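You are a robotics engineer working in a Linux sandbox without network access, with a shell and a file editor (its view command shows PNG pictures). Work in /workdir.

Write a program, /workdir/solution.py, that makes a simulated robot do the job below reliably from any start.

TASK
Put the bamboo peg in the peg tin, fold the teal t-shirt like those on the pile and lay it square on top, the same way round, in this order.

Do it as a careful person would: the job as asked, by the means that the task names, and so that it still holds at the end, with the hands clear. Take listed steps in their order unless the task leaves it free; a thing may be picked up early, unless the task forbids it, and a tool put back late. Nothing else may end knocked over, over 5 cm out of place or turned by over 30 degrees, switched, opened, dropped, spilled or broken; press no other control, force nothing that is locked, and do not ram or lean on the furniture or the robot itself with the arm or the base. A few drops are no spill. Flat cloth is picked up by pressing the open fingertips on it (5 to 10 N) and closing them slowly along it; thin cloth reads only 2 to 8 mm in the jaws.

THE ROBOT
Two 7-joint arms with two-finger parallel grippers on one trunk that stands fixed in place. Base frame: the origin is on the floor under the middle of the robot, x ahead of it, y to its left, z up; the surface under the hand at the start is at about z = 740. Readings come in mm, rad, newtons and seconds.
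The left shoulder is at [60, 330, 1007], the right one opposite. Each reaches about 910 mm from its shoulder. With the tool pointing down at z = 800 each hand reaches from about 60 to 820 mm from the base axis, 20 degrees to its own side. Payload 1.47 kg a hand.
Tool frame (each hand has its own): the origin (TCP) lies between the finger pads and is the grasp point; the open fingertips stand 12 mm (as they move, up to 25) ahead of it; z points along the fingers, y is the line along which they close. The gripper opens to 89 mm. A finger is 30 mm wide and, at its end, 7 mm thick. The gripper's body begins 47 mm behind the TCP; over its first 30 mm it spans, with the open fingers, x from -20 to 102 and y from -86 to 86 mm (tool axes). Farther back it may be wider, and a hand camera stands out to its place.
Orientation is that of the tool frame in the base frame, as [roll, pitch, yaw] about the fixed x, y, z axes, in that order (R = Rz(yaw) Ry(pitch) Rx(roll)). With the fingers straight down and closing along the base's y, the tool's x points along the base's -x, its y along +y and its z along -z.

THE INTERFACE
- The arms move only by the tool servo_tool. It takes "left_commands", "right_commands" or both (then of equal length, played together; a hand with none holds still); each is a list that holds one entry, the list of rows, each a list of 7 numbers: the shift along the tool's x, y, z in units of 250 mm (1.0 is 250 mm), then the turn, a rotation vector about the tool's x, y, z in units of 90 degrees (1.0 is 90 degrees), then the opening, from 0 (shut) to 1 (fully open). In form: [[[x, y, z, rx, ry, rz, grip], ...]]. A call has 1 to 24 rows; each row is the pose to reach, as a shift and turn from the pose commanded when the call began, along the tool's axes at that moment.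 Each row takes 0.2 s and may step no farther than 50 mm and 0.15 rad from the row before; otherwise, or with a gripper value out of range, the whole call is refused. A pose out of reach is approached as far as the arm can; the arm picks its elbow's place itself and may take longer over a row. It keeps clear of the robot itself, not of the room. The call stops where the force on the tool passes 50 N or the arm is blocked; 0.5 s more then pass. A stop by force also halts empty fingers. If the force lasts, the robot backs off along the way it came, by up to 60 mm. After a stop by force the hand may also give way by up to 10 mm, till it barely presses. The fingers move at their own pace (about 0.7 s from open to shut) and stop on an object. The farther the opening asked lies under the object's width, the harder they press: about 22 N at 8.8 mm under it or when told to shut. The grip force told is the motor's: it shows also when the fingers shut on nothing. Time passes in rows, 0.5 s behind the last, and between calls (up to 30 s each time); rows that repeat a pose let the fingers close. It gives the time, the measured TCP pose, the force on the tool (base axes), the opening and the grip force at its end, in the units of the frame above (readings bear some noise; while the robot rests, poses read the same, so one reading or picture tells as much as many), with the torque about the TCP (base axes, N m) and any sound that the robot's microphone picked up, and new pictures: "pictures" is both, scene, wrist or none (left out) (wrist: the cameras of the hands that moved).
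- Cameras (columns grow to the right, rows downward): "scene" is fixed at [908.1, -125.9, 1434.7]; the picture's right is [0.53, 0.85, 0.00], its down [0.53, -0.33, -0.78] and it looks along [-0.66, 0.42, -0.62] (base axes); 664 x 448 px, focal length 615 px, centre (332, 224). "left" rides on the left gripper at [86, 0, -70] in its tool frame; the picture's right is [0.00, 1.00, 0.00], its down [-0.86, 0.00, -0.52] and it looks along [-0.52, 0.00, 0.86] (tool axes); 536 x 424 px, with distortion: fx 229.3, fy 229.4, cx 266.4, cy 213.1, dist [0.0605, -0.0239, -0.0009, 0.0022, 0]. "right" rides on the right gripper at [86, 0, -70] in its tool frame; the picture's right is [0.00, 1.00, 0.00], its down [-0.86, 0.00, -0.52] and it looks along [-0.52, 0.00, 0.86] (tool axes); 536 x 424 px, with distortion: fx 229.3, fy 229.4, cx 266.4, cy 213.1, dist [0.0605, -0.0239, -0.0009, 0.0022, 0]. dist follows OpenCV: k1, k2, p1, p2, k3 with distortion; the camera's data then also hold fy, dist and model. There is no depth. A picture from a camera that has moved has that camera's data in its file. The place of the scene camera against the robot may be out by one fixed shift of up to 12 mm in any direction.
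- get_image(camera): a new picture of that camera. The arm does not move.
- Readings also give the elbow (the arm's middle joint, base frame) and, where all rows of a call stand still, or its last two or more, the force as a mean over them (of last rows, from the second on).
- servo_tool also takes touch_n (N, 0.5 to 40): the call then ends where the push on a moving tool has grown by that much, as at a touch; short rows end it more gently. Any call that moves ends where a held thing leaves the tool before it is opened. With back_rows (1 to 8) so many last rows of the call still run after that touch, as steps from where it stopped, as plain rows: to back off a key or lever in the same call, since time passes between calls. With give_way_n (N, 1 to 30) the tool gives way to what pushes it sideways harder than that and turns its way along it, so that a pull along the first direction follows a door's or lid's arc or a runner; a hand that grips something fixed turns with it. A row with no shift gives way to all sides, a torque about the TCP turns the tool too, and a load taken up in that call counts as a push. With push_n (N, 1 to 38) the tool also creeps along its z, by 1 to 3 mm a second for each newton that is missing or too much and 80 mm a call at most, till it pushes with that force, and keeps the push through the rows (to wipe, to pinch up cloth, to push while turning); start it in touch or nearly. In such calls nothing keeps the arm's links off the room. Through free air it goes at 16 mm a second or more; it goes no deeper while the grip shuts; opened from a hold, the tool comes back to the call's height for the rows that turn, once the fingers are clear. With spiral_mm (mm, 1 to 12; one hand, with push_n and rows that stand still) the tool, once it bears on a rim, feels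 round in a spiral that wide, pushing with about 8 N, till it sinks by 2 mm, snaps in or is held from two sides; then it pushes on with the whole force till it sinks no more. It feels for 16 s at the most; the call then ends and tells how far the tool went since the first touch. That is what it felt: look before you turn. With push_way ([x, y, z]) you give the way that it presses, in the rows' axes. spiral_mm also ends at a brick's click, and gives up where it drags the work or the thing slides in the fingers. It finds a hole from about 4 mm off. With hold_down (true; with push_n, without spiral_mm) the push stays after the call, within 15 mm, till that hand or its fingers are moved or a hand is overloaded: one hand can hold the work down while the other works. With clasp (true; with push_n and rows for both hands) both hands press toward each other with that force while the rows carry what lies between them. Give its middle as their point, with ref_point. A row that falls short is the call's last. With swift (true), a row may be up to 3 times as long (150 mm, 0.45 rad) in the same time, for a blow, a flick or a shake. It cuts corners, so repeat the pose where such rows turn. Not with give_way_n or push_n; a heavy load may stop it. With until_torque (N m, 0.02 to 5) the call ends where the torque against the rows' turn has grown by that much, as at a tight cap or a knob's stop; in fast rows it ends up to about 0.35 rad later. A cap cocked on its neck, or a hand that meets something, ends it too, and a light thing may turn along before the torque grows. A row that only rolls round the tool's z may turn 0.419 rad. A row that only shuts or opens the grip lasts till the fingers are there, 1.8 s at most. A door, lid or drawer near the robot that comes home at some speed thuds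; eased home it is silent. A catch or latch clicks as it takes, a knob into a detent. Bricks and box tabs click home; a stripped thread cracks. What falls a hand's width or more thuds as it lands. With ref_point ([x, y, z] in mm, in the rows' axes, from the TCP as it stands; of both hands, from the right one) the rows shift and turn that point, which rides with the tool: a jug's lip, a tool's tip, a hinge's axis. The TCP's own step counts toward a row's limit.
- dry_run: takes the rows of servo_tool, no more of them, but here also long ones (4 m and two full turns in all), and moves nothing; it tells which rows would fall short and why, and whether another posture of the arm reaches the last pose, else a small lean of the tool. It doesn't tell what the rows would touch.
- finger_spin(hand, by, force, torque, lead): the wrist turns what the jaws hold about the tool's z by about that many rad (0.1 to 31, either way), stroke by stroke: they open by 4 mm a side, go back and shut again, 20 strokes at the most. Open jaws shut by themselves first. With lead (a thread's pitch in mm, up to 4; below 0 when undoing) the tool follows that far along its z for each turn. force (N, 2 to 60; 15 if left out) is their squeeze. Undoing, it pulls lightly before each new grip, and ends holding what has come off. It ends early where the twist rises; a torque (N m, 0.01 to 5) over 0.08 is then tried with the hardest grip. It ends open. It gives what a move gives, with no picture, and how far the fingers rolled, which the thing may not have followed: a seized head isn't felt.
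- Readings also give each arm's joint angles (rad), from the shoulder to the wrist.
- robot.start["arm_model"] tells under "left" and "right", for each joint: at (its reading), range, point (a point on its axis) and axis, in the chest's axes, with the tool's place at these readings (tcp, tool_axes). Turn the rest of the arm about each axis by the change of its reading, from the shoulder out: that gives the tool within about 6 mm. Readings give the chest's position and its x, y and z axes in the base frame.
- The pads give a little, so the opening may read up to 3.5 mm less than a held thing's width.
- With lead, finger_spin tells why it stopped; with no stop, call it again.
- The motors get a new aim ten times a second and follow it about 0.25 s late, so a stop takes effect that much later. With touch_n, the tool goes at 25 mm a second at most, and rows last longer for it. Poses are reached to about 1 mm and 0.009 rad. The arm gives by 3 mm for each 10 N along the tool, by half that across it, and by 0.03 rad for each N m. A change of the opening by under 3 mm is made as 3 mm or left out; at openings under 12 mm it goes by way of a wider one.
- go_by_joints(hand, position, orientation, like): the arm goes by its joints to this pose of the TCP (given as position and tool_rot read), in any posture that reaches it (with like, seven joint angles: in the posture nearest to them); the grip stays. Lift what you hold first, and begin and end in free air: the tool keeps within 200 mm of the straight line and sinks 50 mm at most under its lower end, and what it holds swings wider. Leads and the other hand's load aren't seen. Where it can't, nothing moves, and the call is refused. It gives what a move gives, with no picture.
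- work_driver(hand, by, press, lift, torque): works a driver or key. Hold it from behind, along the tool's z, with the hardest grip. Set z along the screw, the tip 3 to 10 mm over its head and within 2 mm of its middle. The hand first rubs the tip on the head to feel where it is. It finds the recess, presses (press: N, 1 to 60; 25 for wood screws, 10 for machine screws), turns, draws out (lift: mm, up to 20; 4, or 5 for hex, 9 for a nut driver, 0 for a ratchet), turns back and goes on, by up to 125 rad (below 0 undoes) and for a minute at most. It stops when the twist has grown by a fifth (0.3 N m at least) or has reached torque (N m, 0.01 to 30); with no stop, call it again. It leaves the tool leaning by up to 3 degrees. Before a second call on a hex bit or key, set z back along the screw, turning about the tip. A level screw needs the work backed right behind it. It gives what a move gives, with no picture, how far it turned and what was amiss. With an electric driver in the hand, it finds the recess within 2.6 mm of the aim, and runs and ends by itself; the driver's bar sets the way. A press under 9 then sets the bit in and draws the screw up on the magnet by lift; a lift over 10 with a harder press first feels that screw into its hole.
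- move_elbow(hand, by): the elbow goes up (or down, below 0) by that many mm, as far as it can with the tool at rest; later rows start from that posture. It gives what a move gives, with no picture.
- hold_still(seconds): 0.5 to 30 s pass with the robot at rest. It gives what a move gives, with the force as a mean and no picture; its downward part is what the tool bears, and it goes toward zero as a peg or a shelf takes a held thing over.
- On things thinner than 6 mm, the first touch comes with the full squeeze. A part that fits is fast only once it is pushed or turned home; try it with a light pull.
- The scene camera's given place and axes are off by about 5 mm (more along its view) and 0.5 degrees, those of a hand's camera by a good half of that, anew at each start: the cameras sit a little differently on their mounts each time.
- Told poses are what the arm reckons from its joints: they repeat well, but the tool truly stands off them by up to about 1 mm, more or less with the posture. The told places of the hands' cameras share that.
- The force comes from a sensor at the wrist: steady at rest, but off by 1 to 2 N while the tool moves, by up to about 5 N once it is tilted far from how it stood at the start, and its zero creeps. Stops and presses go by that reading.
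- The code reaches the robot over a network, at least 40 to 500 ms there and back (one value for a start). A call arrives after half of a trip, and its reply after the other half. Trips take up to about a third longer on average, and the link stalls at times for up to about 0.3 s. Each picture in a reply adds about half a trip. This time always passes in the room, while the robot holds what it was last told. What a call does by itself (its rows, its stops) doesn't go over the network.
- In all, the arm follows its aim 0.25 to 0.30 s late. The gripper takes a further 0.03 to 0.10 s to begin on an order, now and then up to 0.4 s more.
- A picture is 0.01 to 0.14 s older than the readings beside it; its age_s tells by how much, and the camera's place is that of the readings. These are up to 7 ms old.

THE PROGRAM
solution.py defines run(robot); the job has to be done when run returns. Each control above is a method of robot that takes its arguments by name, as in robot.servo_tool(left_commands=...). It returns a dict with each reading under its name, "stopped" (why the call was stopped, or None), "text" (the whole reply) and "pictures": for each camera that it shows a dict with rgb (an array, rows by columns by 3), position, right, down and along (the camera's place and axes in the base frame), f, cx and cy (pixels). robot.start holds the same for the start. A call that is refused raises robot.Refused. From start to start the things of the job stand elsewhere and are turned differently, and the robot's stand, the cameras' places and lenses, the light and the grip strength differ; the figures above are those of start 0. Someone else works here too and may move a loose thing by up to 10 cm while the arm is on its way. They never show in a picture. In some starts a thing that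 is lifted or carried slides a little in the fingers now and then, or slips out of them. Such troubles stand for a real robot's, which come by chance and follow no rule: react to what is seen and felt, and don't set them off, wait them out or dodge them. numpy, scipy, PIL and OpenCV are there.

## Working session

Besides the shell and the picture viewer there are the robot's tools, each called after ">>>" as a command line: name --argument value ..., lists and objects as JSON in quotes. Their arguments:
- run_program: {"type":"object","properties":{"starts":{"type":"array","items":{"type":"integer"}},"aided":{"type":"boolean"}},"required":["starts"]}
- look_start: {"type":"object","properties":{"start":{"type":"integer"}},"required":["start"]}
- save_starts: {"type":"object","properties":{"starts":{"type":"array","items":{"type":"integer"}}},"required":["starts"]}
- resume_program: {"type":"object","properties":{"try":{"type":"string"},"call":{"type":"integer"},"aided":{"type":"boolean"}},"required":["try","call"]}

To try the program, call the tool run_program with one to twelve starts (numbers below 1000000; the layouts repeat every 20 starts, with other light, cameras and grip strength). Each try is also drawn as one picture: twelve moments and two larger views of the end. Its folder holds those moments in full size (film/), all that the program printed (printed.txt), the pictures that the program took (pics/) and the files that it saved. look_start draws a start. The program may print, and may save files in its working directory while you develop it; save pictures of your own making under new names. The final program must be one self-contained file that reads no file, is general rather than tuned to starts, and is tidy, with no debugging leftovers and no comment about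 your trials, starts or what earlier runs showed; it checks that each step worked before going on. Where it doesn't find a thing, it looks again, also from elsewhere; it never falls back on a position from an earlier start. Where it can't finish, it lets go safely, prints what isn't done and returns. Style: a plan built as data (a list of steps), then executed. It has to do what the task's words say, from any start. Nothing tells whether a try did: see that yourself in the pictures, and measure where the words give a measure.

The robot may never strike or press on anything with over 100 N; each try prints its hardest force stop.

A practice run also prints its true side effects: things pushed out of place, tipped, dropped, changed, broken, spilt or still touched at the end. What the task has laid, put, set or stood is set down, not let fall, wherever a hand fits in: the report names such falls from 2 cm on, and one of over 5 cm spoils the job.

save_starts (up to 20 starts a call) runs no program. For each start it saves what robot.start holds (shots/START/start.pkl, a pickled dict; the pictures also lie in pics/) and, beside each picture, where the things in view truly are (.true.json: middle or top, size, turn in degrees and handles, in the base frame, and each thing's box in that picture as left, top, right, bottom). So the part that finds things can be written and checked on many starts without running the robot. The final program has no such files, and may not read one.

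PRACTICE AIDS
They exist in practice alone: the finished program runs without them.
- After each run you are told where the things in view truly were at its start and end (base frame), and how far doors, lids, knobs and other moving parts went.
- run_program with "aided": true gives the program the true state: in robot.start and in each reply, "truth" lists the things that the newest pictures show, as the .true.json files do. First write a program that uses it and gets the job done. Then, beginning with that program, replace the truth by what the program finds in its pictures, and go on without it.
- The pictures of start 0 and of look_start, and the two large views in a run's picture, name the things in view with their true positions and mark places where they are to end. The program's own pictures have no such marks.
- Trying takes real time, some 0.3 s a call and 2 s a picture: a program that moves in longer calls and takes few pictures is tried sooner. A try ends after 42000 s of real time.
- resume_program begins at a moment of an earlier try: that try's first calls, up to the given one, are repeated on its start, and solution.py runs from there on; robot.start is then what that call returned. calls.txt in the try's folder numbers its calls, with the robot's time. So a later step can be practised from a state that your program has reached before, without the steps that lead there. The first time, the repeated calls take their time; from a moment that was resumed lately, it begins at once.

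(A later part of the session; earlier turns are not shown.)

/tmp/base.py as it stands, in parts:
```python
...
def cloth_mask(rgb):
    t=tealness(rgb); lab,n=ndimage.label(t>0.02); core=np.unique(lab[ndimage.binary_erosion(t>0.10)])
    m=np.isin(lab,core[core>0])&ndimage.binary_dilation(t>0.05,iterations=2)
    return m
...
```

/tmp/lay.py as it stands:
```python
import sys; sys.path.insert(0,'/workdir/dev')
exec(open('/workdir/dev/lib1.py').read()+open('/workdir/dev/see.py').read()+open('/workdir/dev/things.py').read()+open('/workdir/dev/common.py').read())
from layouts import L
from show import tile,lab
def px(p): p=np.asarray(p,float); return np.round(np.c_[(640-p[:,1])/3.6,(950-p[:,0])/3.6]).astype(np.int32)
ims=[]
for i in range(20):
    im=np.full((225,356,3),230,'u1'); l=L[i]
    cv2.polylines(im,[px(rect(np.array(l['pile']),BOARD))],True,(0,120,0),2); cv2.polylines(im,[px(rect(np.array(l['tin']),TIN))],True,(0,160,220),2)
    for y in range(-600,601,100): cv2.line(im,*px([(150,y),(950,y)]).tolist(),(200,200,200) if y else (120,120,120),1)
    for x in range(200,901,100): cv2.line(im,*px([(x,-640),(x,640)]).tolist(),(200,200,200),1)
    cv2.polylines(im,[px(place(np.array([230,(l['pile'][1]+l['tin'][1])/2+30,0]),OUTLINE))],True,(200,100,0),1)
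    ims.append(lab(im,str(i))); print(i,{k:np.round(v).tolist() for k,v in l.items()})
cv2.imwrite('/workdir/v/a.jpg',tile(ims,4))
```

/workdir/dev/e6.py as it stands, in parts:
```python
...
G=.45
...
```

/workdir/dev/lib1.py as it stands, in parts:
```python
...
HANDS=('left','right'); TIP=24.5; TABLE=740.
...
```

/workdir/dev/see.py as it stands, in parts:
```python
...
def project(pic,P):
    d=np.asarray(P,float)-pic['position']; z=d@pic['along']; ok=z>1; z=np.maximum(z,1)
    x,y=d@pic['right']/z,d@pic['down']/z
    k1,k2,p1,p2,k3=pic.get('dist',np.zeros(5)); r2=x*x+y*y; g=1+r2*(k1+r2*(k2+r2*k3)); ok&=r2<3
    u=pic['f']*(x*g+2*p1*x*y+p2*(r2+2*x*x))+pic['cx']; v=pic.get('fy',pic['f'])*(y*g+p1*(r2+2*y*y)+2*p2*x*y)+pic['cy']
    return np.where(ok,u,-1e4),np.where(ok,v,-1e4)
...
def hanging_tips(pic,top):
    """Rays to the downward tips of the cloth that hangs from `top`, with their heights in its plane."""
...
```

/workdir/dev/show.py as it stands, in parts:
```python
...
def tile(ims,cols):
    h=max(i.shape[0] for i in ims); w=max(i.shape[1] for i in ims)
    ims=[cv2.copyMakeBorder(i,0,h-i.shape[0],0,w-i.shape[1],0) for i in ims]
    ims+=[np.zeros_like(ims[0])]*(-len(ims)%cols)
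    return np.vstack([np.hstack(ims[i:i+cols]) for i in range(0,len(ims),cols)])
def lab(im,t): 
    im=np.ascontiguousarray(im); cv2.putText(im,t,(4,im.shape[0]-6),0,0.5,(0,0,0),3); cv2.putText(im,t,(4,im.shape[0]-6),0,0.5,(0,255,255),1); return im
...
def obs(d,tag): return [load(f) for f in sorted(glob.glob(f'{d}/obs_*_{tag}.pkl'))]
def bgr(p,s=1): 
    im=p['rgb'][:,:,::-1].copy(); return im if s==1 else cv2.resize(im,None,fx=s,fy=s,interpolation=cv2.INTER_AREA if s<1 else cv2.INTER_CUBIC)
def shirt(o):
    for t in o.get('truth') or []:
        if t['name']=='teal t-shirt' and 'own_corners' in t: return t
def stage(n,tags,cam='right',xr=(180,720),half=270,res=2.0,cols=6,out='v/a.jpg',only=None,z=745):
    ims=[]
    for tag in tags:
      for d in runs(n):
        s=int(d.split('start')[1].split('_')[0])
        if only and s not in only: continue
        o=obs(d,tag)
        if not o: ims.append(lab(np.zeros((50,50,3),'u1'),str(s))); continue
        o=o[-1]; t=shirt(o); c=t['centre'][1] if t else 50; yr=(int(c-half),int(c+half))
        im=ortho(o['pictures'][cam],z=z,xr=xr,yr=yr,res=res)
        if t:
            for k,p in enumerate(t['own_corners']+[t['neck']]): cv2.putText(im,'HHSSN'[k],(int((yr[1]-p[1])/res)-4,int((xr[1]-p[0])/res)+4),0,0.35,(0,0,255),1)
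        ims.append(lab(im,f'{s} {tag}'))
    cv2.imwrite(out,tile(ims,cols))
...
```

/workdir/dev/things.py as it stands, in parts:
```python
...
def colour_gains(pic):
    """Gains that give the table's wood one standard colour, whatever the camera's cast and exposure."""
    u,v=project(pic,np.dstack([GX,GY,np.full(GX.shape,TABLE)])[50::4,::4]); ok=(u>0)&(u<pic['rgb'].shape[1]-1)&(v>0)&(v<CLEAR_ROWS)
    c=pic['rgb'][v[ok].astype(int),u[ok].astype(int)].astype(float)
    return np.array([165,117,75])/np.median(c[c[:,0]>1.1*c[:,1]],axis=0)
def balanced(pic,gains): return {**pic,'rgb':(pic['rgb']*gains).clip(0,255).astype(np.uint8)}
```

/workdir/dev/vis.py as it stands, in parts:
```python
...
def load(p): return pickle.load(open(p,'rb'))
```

View /workdir/v/a.jpg

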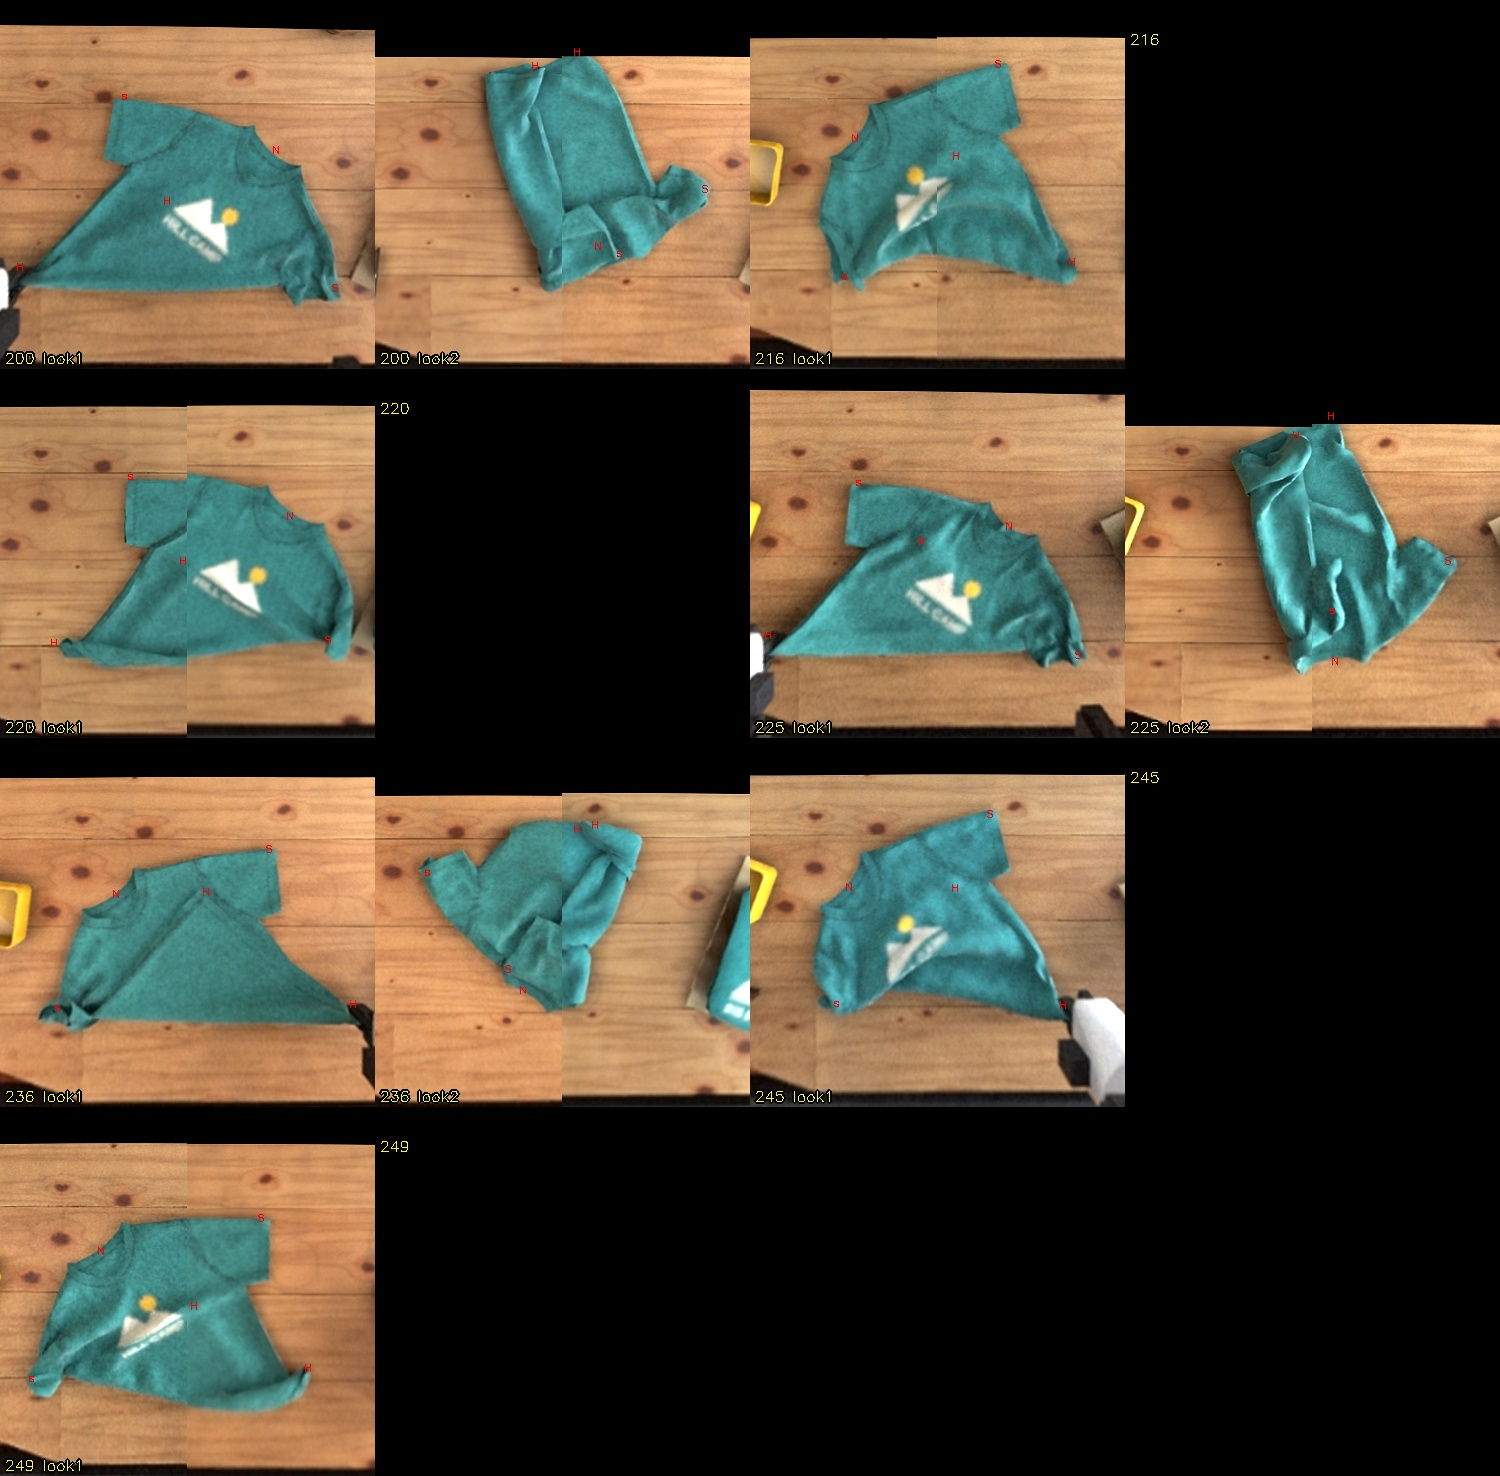

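```bash
cd /workdir; cat > dev/layouts.py <<'E'
import json,glob,pickle,numpy as np,os
L={}
def take(s,things):
    for t in things or []:
        k=t['name']; c=t.get('centre') or t.get('top')
        if c is None: continue
        if k.startswith('folded') and c[2]>770: L.setdefault(s,{}).setdefault('pile',np.array([*c[:2],(t['yaw']+180)%180-90]))
        if k=='peg tin': L.setdefault(s,{}).setdefault('tin',np.array([*c[:2],t['yaw']]))
        if k=='bamboo peg': L.setdefault(s,{}).setdefault('peg',np.array([*c[:2],t['yaw']]))
        if k=='washing basket': L.setdefault(s,{}).setdefault('basket',np.array([*c[:2],t['yaw']]))
for s in range(20):
    for f in glob.glob(f'/workdir/shots/{s}/**/*.true.json',recursive=True): take(s,json.load(open(f))['things'])
for f in glob.glob('/workdir/runs/0*/obs_000_survey.pkl'):
    take(int(f.split('start')[1].split('/')[0])%20,pickle.load(open(f,'rb')).get('truth'))
E
sed -i "s/^    cv2.polylines(im,\[px(rect(np.array(l\['pile'\])/    if 'pile' not in l or 'tin' not in l: print(i,'missing',l); ims.append(im); continue\n&/" /tmp/lay.py; python3 /tmp/lay.py
```

```text
0 {'peg': [325.0, 359.0, 177.0], 'tin': [519.0, 447.0, -115.0], 'pile': [388.0, -375.0, -23.0]}
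1 missing {'peg': array([354., 323., -78.]), 'tin': array([ 517.,  337., -103.])}
2 {'peg': [328.0, 426.0, -56.0], 'tin': [445.0, 389.0, -88.0], 'pile': [385.0, -335.0, 24.0]}
3 missing {'peg': array([338., 303.,  50.]), 'tin': array([501., 314., -91.])}
4 {'peg': [325.0, 427.0, 99.0], 'tin': [441.0, 375.0, 62.0], 'pile': [426.0, -201.0, 13.0]}
5 {'peg': [354.0, 397.0, -103.0], 'tin': [525.0, 398.0, -111.0], 'pile': [441.0, -375.0, 28.0]}
6 {'peg': [323.0, 403.0, -102.0], 'tin': [452.0, 324.0, 63.0], 'pile': [361.0, -297.0, 19.0]}
7 {'peg': [349.0, 324.0, -75.0], 'tin': [468.0, 387.0, -120.0], 'pile': [376.0, -360.0, 27.0]}
8 missing {'peg': array([325., 281., -90.]), 'tin': array([466., 277., -86.])}
9 {'peg': [344.0, 447.0, 44.0], 'tin': [491.0, 437.0, -128.0], 'pile': [373.0, -366.0, 16.0]}
10 missing {'peg': array([334., 447., -49.]), 'tin': array([446., 391.,  83.])}
11 {'peg': [326.0, 371.0, 24.0], 'tin': [508.0, 447.0, -63.0], 'pile': [408.0, -181.0, 28.0]}
12 {'peg': [333.0, 456.0, -140.0], 'tin': [495.0, 388.0, -91.0], 'pile': [378.0, -201.0, 6.0]}
13 missing {'peg': array([320., 298., 102.]), 'tin': array([433., 271.,  84.])}
14 {'peg': [333.0, 372.0, -55.0], 'tin': [473.0, 401.0, -87.0], 'pile': [436.0, -206.0, 23.0]}
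15 missing {'peg': array([331., 273., 177.]), 'tin': array([518., 280., -94.])}
16 {'peg': [350.0, 458.0, 87.0], 'tin': [490.0, 411.0, -97.0], 'pile': [405.0, -344.0, -21.0]}
17 missing {'peg': array([340., 395., -92.]), 'tin': array([451., 374.,  14.])}
18 missing {'peg': array([333., 357.,  16.]), 'tin': array([471., 378., -91.])}
19 {'peg': [342.0, 386.0, -23.0], 'tin': [470.0, 362.0, -107.0], 'pile': [412.0, -203.0, -14.0]}
```

```bash
cd /workdir; grep -h -m1 -H " pile " runs/00[678]*/log.txt | awk '{print $1,$3,$4,$5,$6,$7,$8}' | sed 's/runs.//' | head -40; python3 - <<'E'
import pickle
o=pickle.load(open('/workdir/runs/006_start101/obs_000_survey.pkl','rb'))
for t in o['truth']: print(t)
E
```

```text
006_start100/log.txt: [ 388.8 -374.2 335.3] 0.153 
006_start101/log.txt: [ 384.2 -436.5 357.3] 0.175 
006_start102/log.txt: [ 387.2 -331. 22.9] 0.08 
006_start103/log.txt: [ 438.6 -484.7 334.5] 0.161 
006_start104/log.txt: [ 431.9 -202.5 11.2] 0.071 
006_start105/log.txt: [ 437.1 -370.5 26.6] 0.1 
006_start106/log.txt: [ 365.6 -295.1 16.6] 0.095 
006_start107/log.txt: [ 377.6 -360.8 25.5] 0.084 
006_start108/log.txt: [ 374. -456.4 348. ] 0.168
006_start109/log.txt: [ 378.3 -362.8 13.8] 0.093 
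007_start120/log.txt: [ 392. -374.4 334.7] 0.092 
007_start121/log.txt: [ 382.8 -442. 358.4] 0.118 
007_start122/log.txt: [ 391.1 -328.1 22.6] 0.078 
007_start123/log.txt: [ 439.9 -480.3 336.7] 0.113 
007_start124/log.txt: [ 435.6 -204.1 10.2] 0.071 
007_start125/log.txt: [ 443.7 -372.8 27.4] 0.073 
007_start126/log.txt: [ 364.8 -292.2 17.1] 0.077 
007_start127/log.txt: [ 377.9 -358.5 26.3] 0.078 
007_start128/log.txt: [ 372.9 -457.1 349.7] 0.095 
007_start129/log.txt: [ 377.9 -362.2 16.1] 0.073 
007_start136/log.txt: [ 400. -345.7 338.4] 0.117 
007_start140/log.txt: [ 390.5 -371.8 335.2] 0.124 
008_start200/log.txt: [ 383.4 -369.8 335.1] 0.107 
008_start201/log.txt: [ 383.1 -444.1 359.1] 0.117 
008_start205/log.txt: [ 445.1 -370.8 26.6] 0.073 
008_start209/log.txt: [ 377.2 -364.6 14.8] 0.084 
008_start216/log.txt: [ 408.2 -346.1 338.6] 0.099 
008_start220/log.txt: [ 394. -378.4 336.3] 0.104 
008_start225/log.txt: [ 439.6 -368.2 26.5] 0.093 
008_start229/log.txt: [ 372.5 -364.9 16.2] 0.084 
008_start236/log.txt: [ 409.3 -336.9 340.2] 0.117 
008_start240/log.txt: [ 388.5 -372.3 335.8] 0.117 
008_start245/log.txt: [ 446.2 -374.4 26.9] 0.07 
008_start249/log.txt: [ 374.4 -363.2 15.7] 0.08 
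{'name': 'bamboo peg', 'centre': [354.0, 323.0, 748.0], 'size': [80.0, 18.0, 16.0], 'yaw': -78.0, 'tilt': 0, 'foot_top_z': [740.0, 756.0]}
{'name': 'peg tin', 'top': [517.0, 337.0, 744.0], 'size': [114.0, 80.0], 'yaw': -103.0}
{'name': 'teal t-shirt', 'centre': [403.0, 14.0, 772.0], 'corners': [[332.0, 114.0, 743.0], [302.0, 65.0, 744.0], [450.0, -104.0, 748.0], [502.0, -30.0, 742.0]], 'top_z': 851.0, 'own_corners': [[324.0, 10.0, 741.0], [396.0, 18.0, 741.0], [452.0, -84.0, 741.0], [348.0, 91.0, 741.0]], 'lies_open': 0.21, 'neck': [487.0, -8.0, 745.0]}
{'name': 'peg tin', 'centre': [517.0, 337.0, 760.0], 'size': [125.0, 90.0, 40.0], 'yaw': -103.0, 'tilt': 0, 'foot_top_z': [740.0, 780.0]}
```

```bash
cd /workdir; cat >> dev/layouts.py <<'E'
for s,p in {1:(383,-442,-2),3:(440,-482,-24),8:(373,-457,-10)}.items(): L[s].setdefault('pile',np.array(p,float))
E
python3 /tmp/lay.py >/dev/null; python3 - <<'E'
import sys; sys.path.insert(0,'/workdir/dev')
from show import *
import pickle
ims=[]
for s in (10,13,15,17,18):
    o=pickle.load(open(f'/workdir/shots/{s}/start.pkl','rb'))
    ims.append(lab(cv2.resize(bgr(o['pictures']['right']),None,fx=.53,fy=.53),str(s)))
a=cv2.imread('/workdir/v/a.jpg'); b=tile(ims,5); cv2.imwrite('/workdir/v/a.jpg',np.vstack([a,cv2.resize(b,(a.shape[1],b.shape[0]))]))
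E
```

```text
(no output)
```

View /workdir/v/a.jpg

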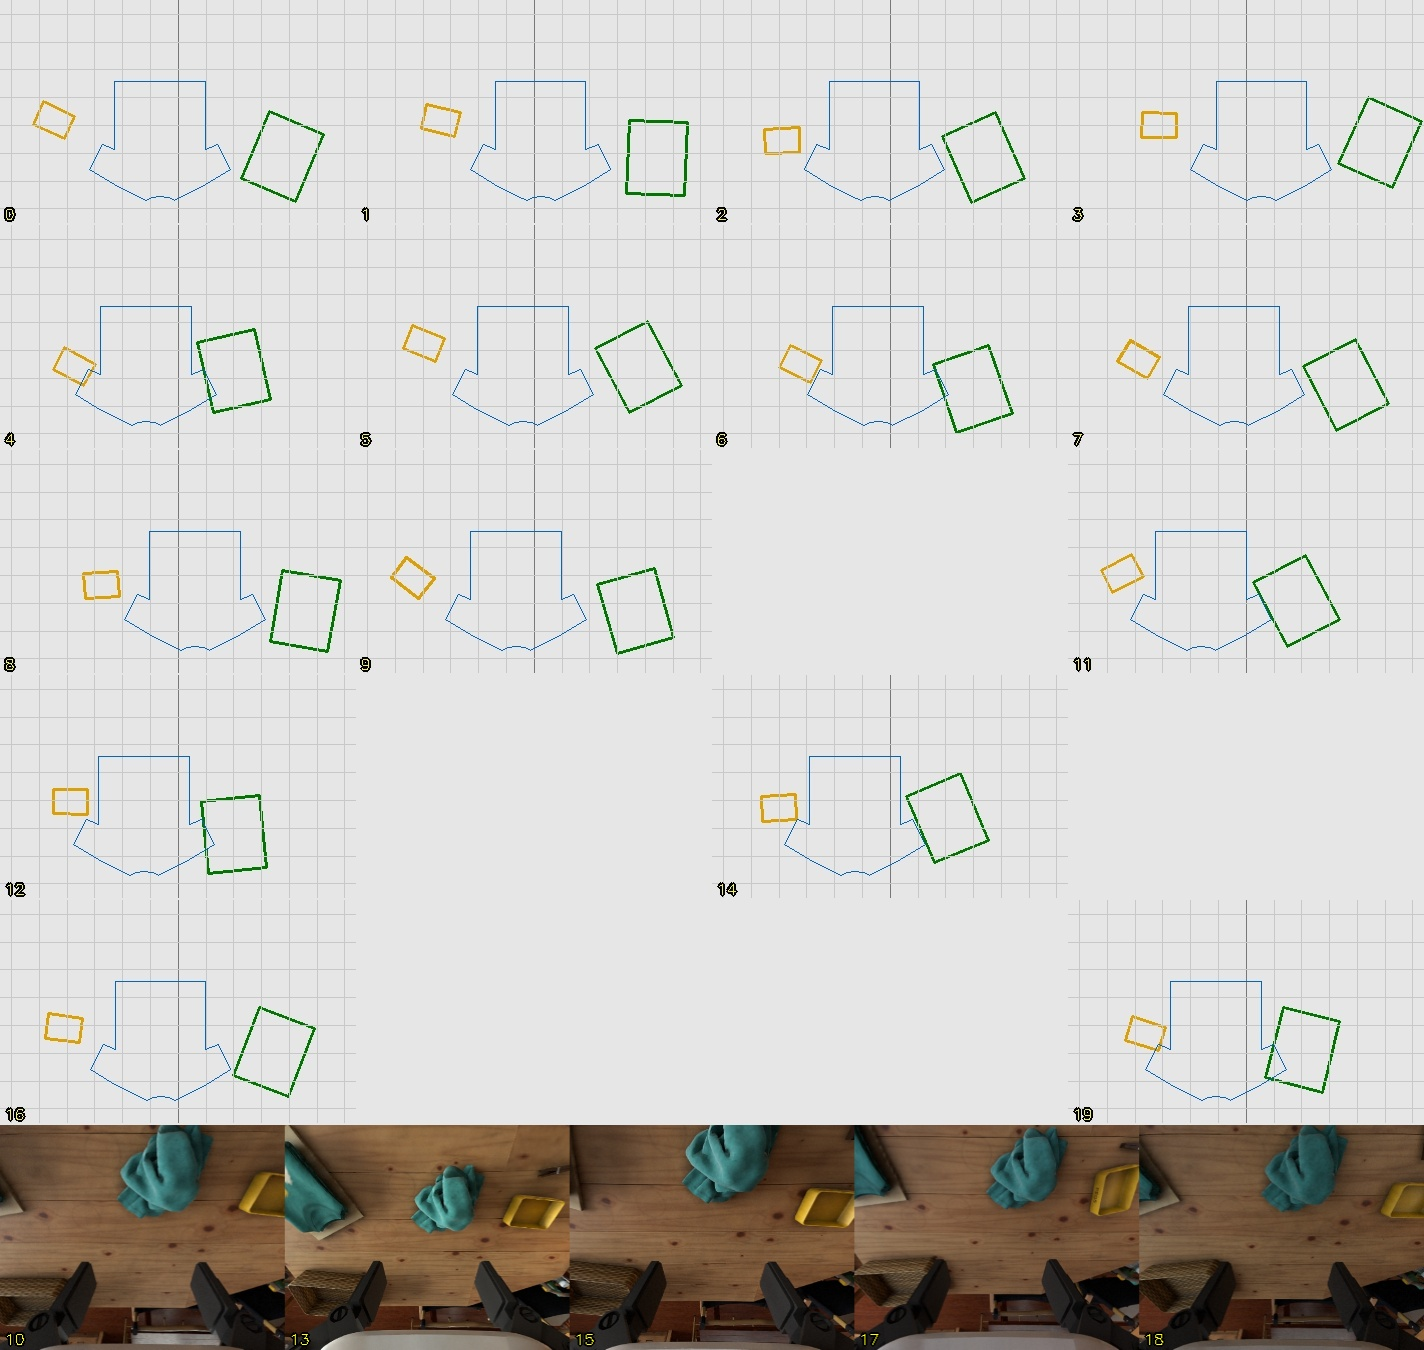

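```bash
cd /workdir; cat > /tmp/pre.py <<'E'
import sys; sys.path.insert(0,'/workdir/dev')
from show import *
exec(open('/workdir/dev/lib1.py').read()+open('/workdir/dev/see.py').read()+open('/workdir/dev/things.py').read()+open('/workdir/dev/common.py').read())
def log(*a): pass
np.set_printoptions(precision=1,suppress=True,linewidth=200)
def gains(d): 
    o=obs(d,'survey')[0]; return {h:colour_gains(o['pictures'][h]) for h in HANDS}
E
cp /tmp/pre.py dev/pre.py; cat > /tmp/h.py <<'E'
exec(open('/workdir/dev/pre.py').read())
ims=[]
for s in (200,220,201,205,225,209,229):
    d=f'runs/008_start{s}'; G=gains(d)
    for tag in ('hang0','hang1','hang2','near','catch'):
        o=obs(d,tag)[0]; pic=balanced(o['pictures']['left'],G['left']); t=shirt(o); im=bgr(pic)
        own=np.array(t['own_corners']+[t['neck']]); u,v=project(pic,own)
        for k in range(5): cv2.circle(im,(int(u[k]),int(v[k])),2,(0,0,255),-1); cv2.putText(im,'HHSsN'[k],(int(u[k])+3,int(v[k])),0,.4,(0,255,255),1)
        if tag=='hang2': print(s,own.astype(int).tolist())
        ims.append(lab(im[60:330,130:410][::-1,::-1].copy(),f'{s} {tag}'))
cv2.imwrite('v/a.jpg',tile([ims[i*5+j] for j in range(5) for i in range(7)],7))
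E
python3 /tmp/h.py; grep -h -E "span|catch\]" runs/008_start2{00,20,01,05,25,09,29}/log.txt | cut -c1-150
```

```text
200 [[372, -12, 996], [378, -73, 1152], [428, -15, 1480], [476, 2, 1013], [397, 58, 1249]]
220 [[409, 10, 986], [354, -42, 1144], [431, -18, 1475], [472, -28, 1002], [444, 61, 1238]]
201 [[397, 21, 988], [364, -29, 1141], [429, -22, 1476], [477, -4, 1005], [408, 59, 1244]]
205 [[392, 11, 988], [360, -48, 1145], [431, -19, 1479], [477, -13, 1006], [415, 65, 1243]]
225 [[381, -68, 989], [444, -79, 1141], [430, -18, 1476], [457, 16, 1013], [516, -43, 1250]]
209 [[390, 16, 988], [351, -28, 1145], [430, -19, 1479], [478, -26, 1005], [426, 63, 1241]]
229 [[354, 18, 991], [368, -48, 1143], [430, -18, 1473], [499, -74, 1012], [454, 28, 1236]]
13 [catch] t=43.5 wall=851 l:[375, -26, 1007] F[-0.2, -0.3, 0.0] w4.0 r:[429, -9, 1470] F[-0.4, 0.9, -0.2] w4.4 
span 463.5395271597944
13 [catch] t=38.4 wall=678 l:[410, -5, 997] F[3.3, -2.4, -0.1] w2.4 r:[431, -10, 1469] F[-1.1, 0.6, -0.4] w4.5 
span 470.86802328056234
13 [catch] t=38.0 wall=701 l:[400, 5, 999] F[0.4, -0.2, 0.2] w2.9 r:[430, -9, 1470] F[-1.2, 0.2, 0.6] w4.9 
span 470.0547795915336
13 [catch] t=40.6 wall=751 l:[393, -4, 998] F[1.1, -2.3, -0.2] w2.3 r:[430, -10, 1470] F[-0.1, 0.0, -0.7] w4.6 
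span 470.03102132163224
13 [catch] t=43.6 wall=789 l:[382, -81, 999] F[-2.2, 1.0, -0.9] w2.4 r:[430, -10, 1470] F[0.3, -0.1, -0.6] w3.8 
span 472.95585015481635
13 [catch] t=41.8 wall=729 l:[390, -1, 999] F[-1.3, 0.2, -1.3] w2.8 r:[429, -10, 1470] F[-0.9, -0.4, 0.3] w4.8 
span 470.30262200645154
13 [catch] t=43.0 wall=824 l:[355, 3, 1002] F[0.4, -0.2, 0.5] w3.6 r:[431, -10, 1470] F[-0.2, 0.0, -0.8] w4.1 
span 471.95681797641066
```

View /workdir/v/a.jpg

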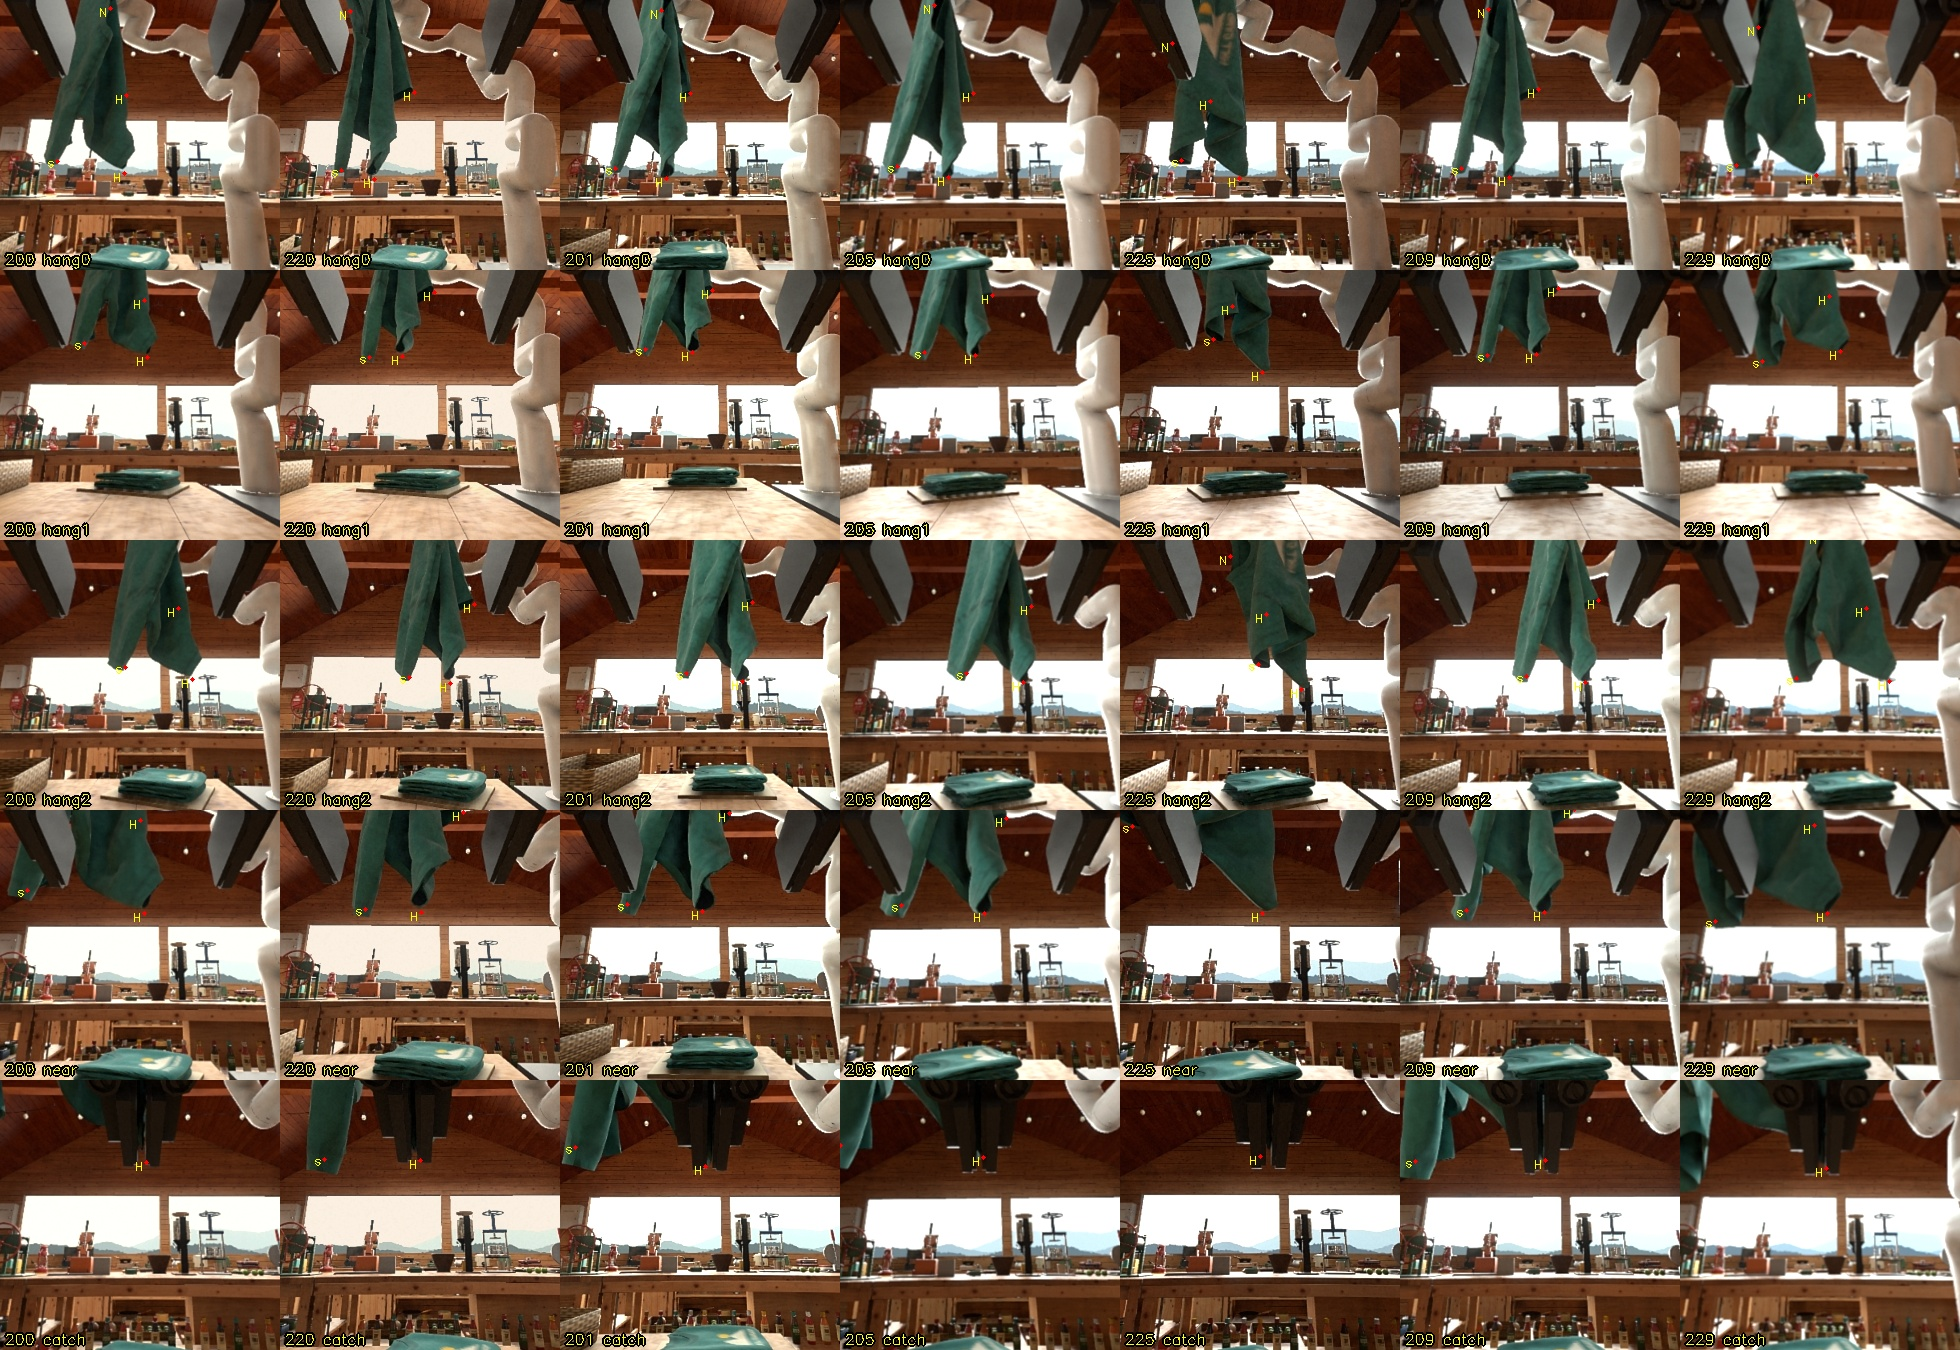

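```bash
cd /workdir; cat >> dev/see.py <<'E'
def crossing(origins,dirs):
    """Point nearest to all the rays, and its largest distance from one of them."""
    across=[np.eye(3)-np.outer(d,d) for d in dirs]
    p=np.linalg.solve(sum(across),sum(a@o for a,o in zip(across,origins)))
    return p,max(np.linalg.norm(a@(p-o)) for a,o in zip(across,origins))
def tips_in_space(pics,top):
    import itertools
    seen=[[d for d,_ in hanging_tips(p,top)][:5] for p in pics]; origins=[p['position'] for p in pics]
    found=sorted(((*crossing(origins,ds),i) for i,ds in zip(itertools.product(*[range(len(s)) for s in seen]),itertools.product(*seen))),key=lambda f:f[1]); out=[]
    for p,miss,i in found:
        if miss<12 and np.linalg.norm(p[:2]-top[:2])<170 and all(sum(a==b for a,b in zip(i,j))<2 for _,_,j in out): out.append((p,miss,i))
    return out
E
cat > /tmp/h.py <<'E'
exec(open('/workdir/dev/pre.py').read())
for s in (200,220,201,205,225,209,229,240,245,249,216,236):
    d=f'runs/008_start{s}'; G=gains(d); h='left' if s in (200,220,201,205,225,209,229) else 'right'
    V=[balanced(obs(d,t)[0]['pictures'][h],G[h]) for t in ('hang0','hang1','hang2','near')]; own=np.array(shirt(obs(d,'hang2')[0])['own_corners'])
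    top=np.array([430,-10 if h=='left' else 10,1470.]); print(s,'true',own[own[:,2]<1100].tolist())
    for p,m,i in tips_in_space(V[:3],top): print('     ',p,round(m,1),i)
    for p,m,i in tips_in_space(V,top): print('   4 ',p,round(m,1),i)
E
python3 /tmp/h.py
```

```text
200 true [[372.0, -12.0, 996.0], [476.0, 2.0, 1013.0]]
      [ 482.    -2.4 1009. ] 3.1 (1, 1, 1)
      [ 378.4    1.2 1001.1] 4.3 (0, 0, 0)
   4  [ 377.9   -1.2 1001.2] 5.1 (0, 0, 0, 0)
220 true [[409.0, 10.0, 986.0], [472.0, -28.0, 1002.0]]
      [474.1 -30.9 998.4] 4.1 (1, 0, 0)
      [410.6  10.2 997.1] 4.5 (0, 1, 1)
   4  [473.6 -32.5 998.6] 4.3 (1, 0, 0, 0)
   4  [410.2   8.2 996.8] 5.2 (0, 1, 1, 1)
201 true [[397.0, 21.0, 988.0], [477.0, -4.0, 1005.0]]
      [401.3  21.7 993.9] 3.3 (0, 1, 0)
      [477.9  -0.3 996.5] 5.3 (1, 0, 1)
   4  [401.9  21.3 993.8] 3.8 (0, 1, 0, 1)
   4  [477.2  -6.1 997.2] 6.4 (1, 0, 1, 0)
205 true [[392.0, 11.0, 988.0], [477.0, -13.0, 1006.0]]
      [399.   20.3 987.7] 1.6 (1, 1, 0)
      [479.8 -22.8 995.1] 10.2 (0, 0, 1)
   4  [398.8  19.5 987.6] 2.0 (1, 1, 0, 1)
   4  [479.4 -20.6 995.1] 10.6 (0, 0, 1, 0)
225 true [[381.0, -68.0, 989.0], [457.0, 16.0, 1013.0]]
      [ 444.    27.  1012.6] 2.8 (1, 1, 1)
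209 true [[390.0, 16.0, 988.0], [478.0, -26.0, 1005.0]]
      [395.8  17.  990.2] 1.2 (0, 1, 1)
      [479.6 -32.2 995.3] 3.7 (1, 0, 0)
   4  [396.   16.5 990.1] 1.1 (0, 1, 1, 1)
   4  [479.2 -33.7 995.9] 4.2 (1, 0, 0, 0)
229 true [[354.0, 18.0, 991.0], [499.0, -74.0, 1012.0]]
240 true [[472.0, -37.0, 1036.0], [444.0, 3.0, 1041.0]]
      [ 452.7    6.9 1031. ] 1.9 (0, 0, 0)
   4  [ 453.9   10.2 1031.8] 2.3 (0, 0, 0, 0)
245 true [[407.0, -49.0, 1086.0]]
      [ 407.   -38.3 1088. ] 5.2 (0, 0, 0)
   4  [ 407.1  -43.9 1083.2] 6.0 (0, 0, 0, 0)
249 true [[451.0, 72.0, 969.0], [430.0, -7.0, 997.0]]
      [454.5  62.6 969.3] 4.2 (0, 0, 0)
216 true []
      [ 437.6  -31.2 1096. ] 4.3 (0, 0, 0)
   4  [ 434.5  -36.2 1093.4] 7.0 (0, 0, 0, 0)
236 true [[444.0, 66.0, 966.0], [431.0, -10.0, 996.0]]
      [455.7  65.6 964.6] 4.8 (0, 0, 0)
```

```bash
cd /workdir; cat > /tmp/h.py <<'E'
exec(open('/workdir/dev/pre.py').read())
ims=[]; top=np.array([430,-10,1470.])
for s in (220,205,225,229):
    d=f'runs/008_start{s}'; G=gains(d); print(G['left'])
    for tag in ('hang0','hang1','hang2','near'):
        o=obs(d,tag)[0]; pic=balanced(o['pictures']['left'],G['left']); im=(bgr(pic)*1.6).clip(0,255).astype('u1')
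        m=cloth_mask(pic['rgb']); im[m&~ndimage.binary_erosion(m)]=(255,0,255)
        for dd,p in hanging_tips(pic,top):
            u,v=project(pic,p); cv2.circle(im,(int(u),int(v)),2,(0,255,255),-1)
        ims.append(lab(cv2.resize(im[100:330,150:400][::-1,::-1].copy(),None,fx=1.6,fy=1.6),f'{s} {tag}'))
cv2.imwrite('v/a.jpg',tile(ims,4))
E
python3 /tmp/h.py
```

```text
[1.  0.9 0.9]
[1.1 1.1 1.1]
[1.3 1.2 1.2]
[1.1 1.1 1.1]
```

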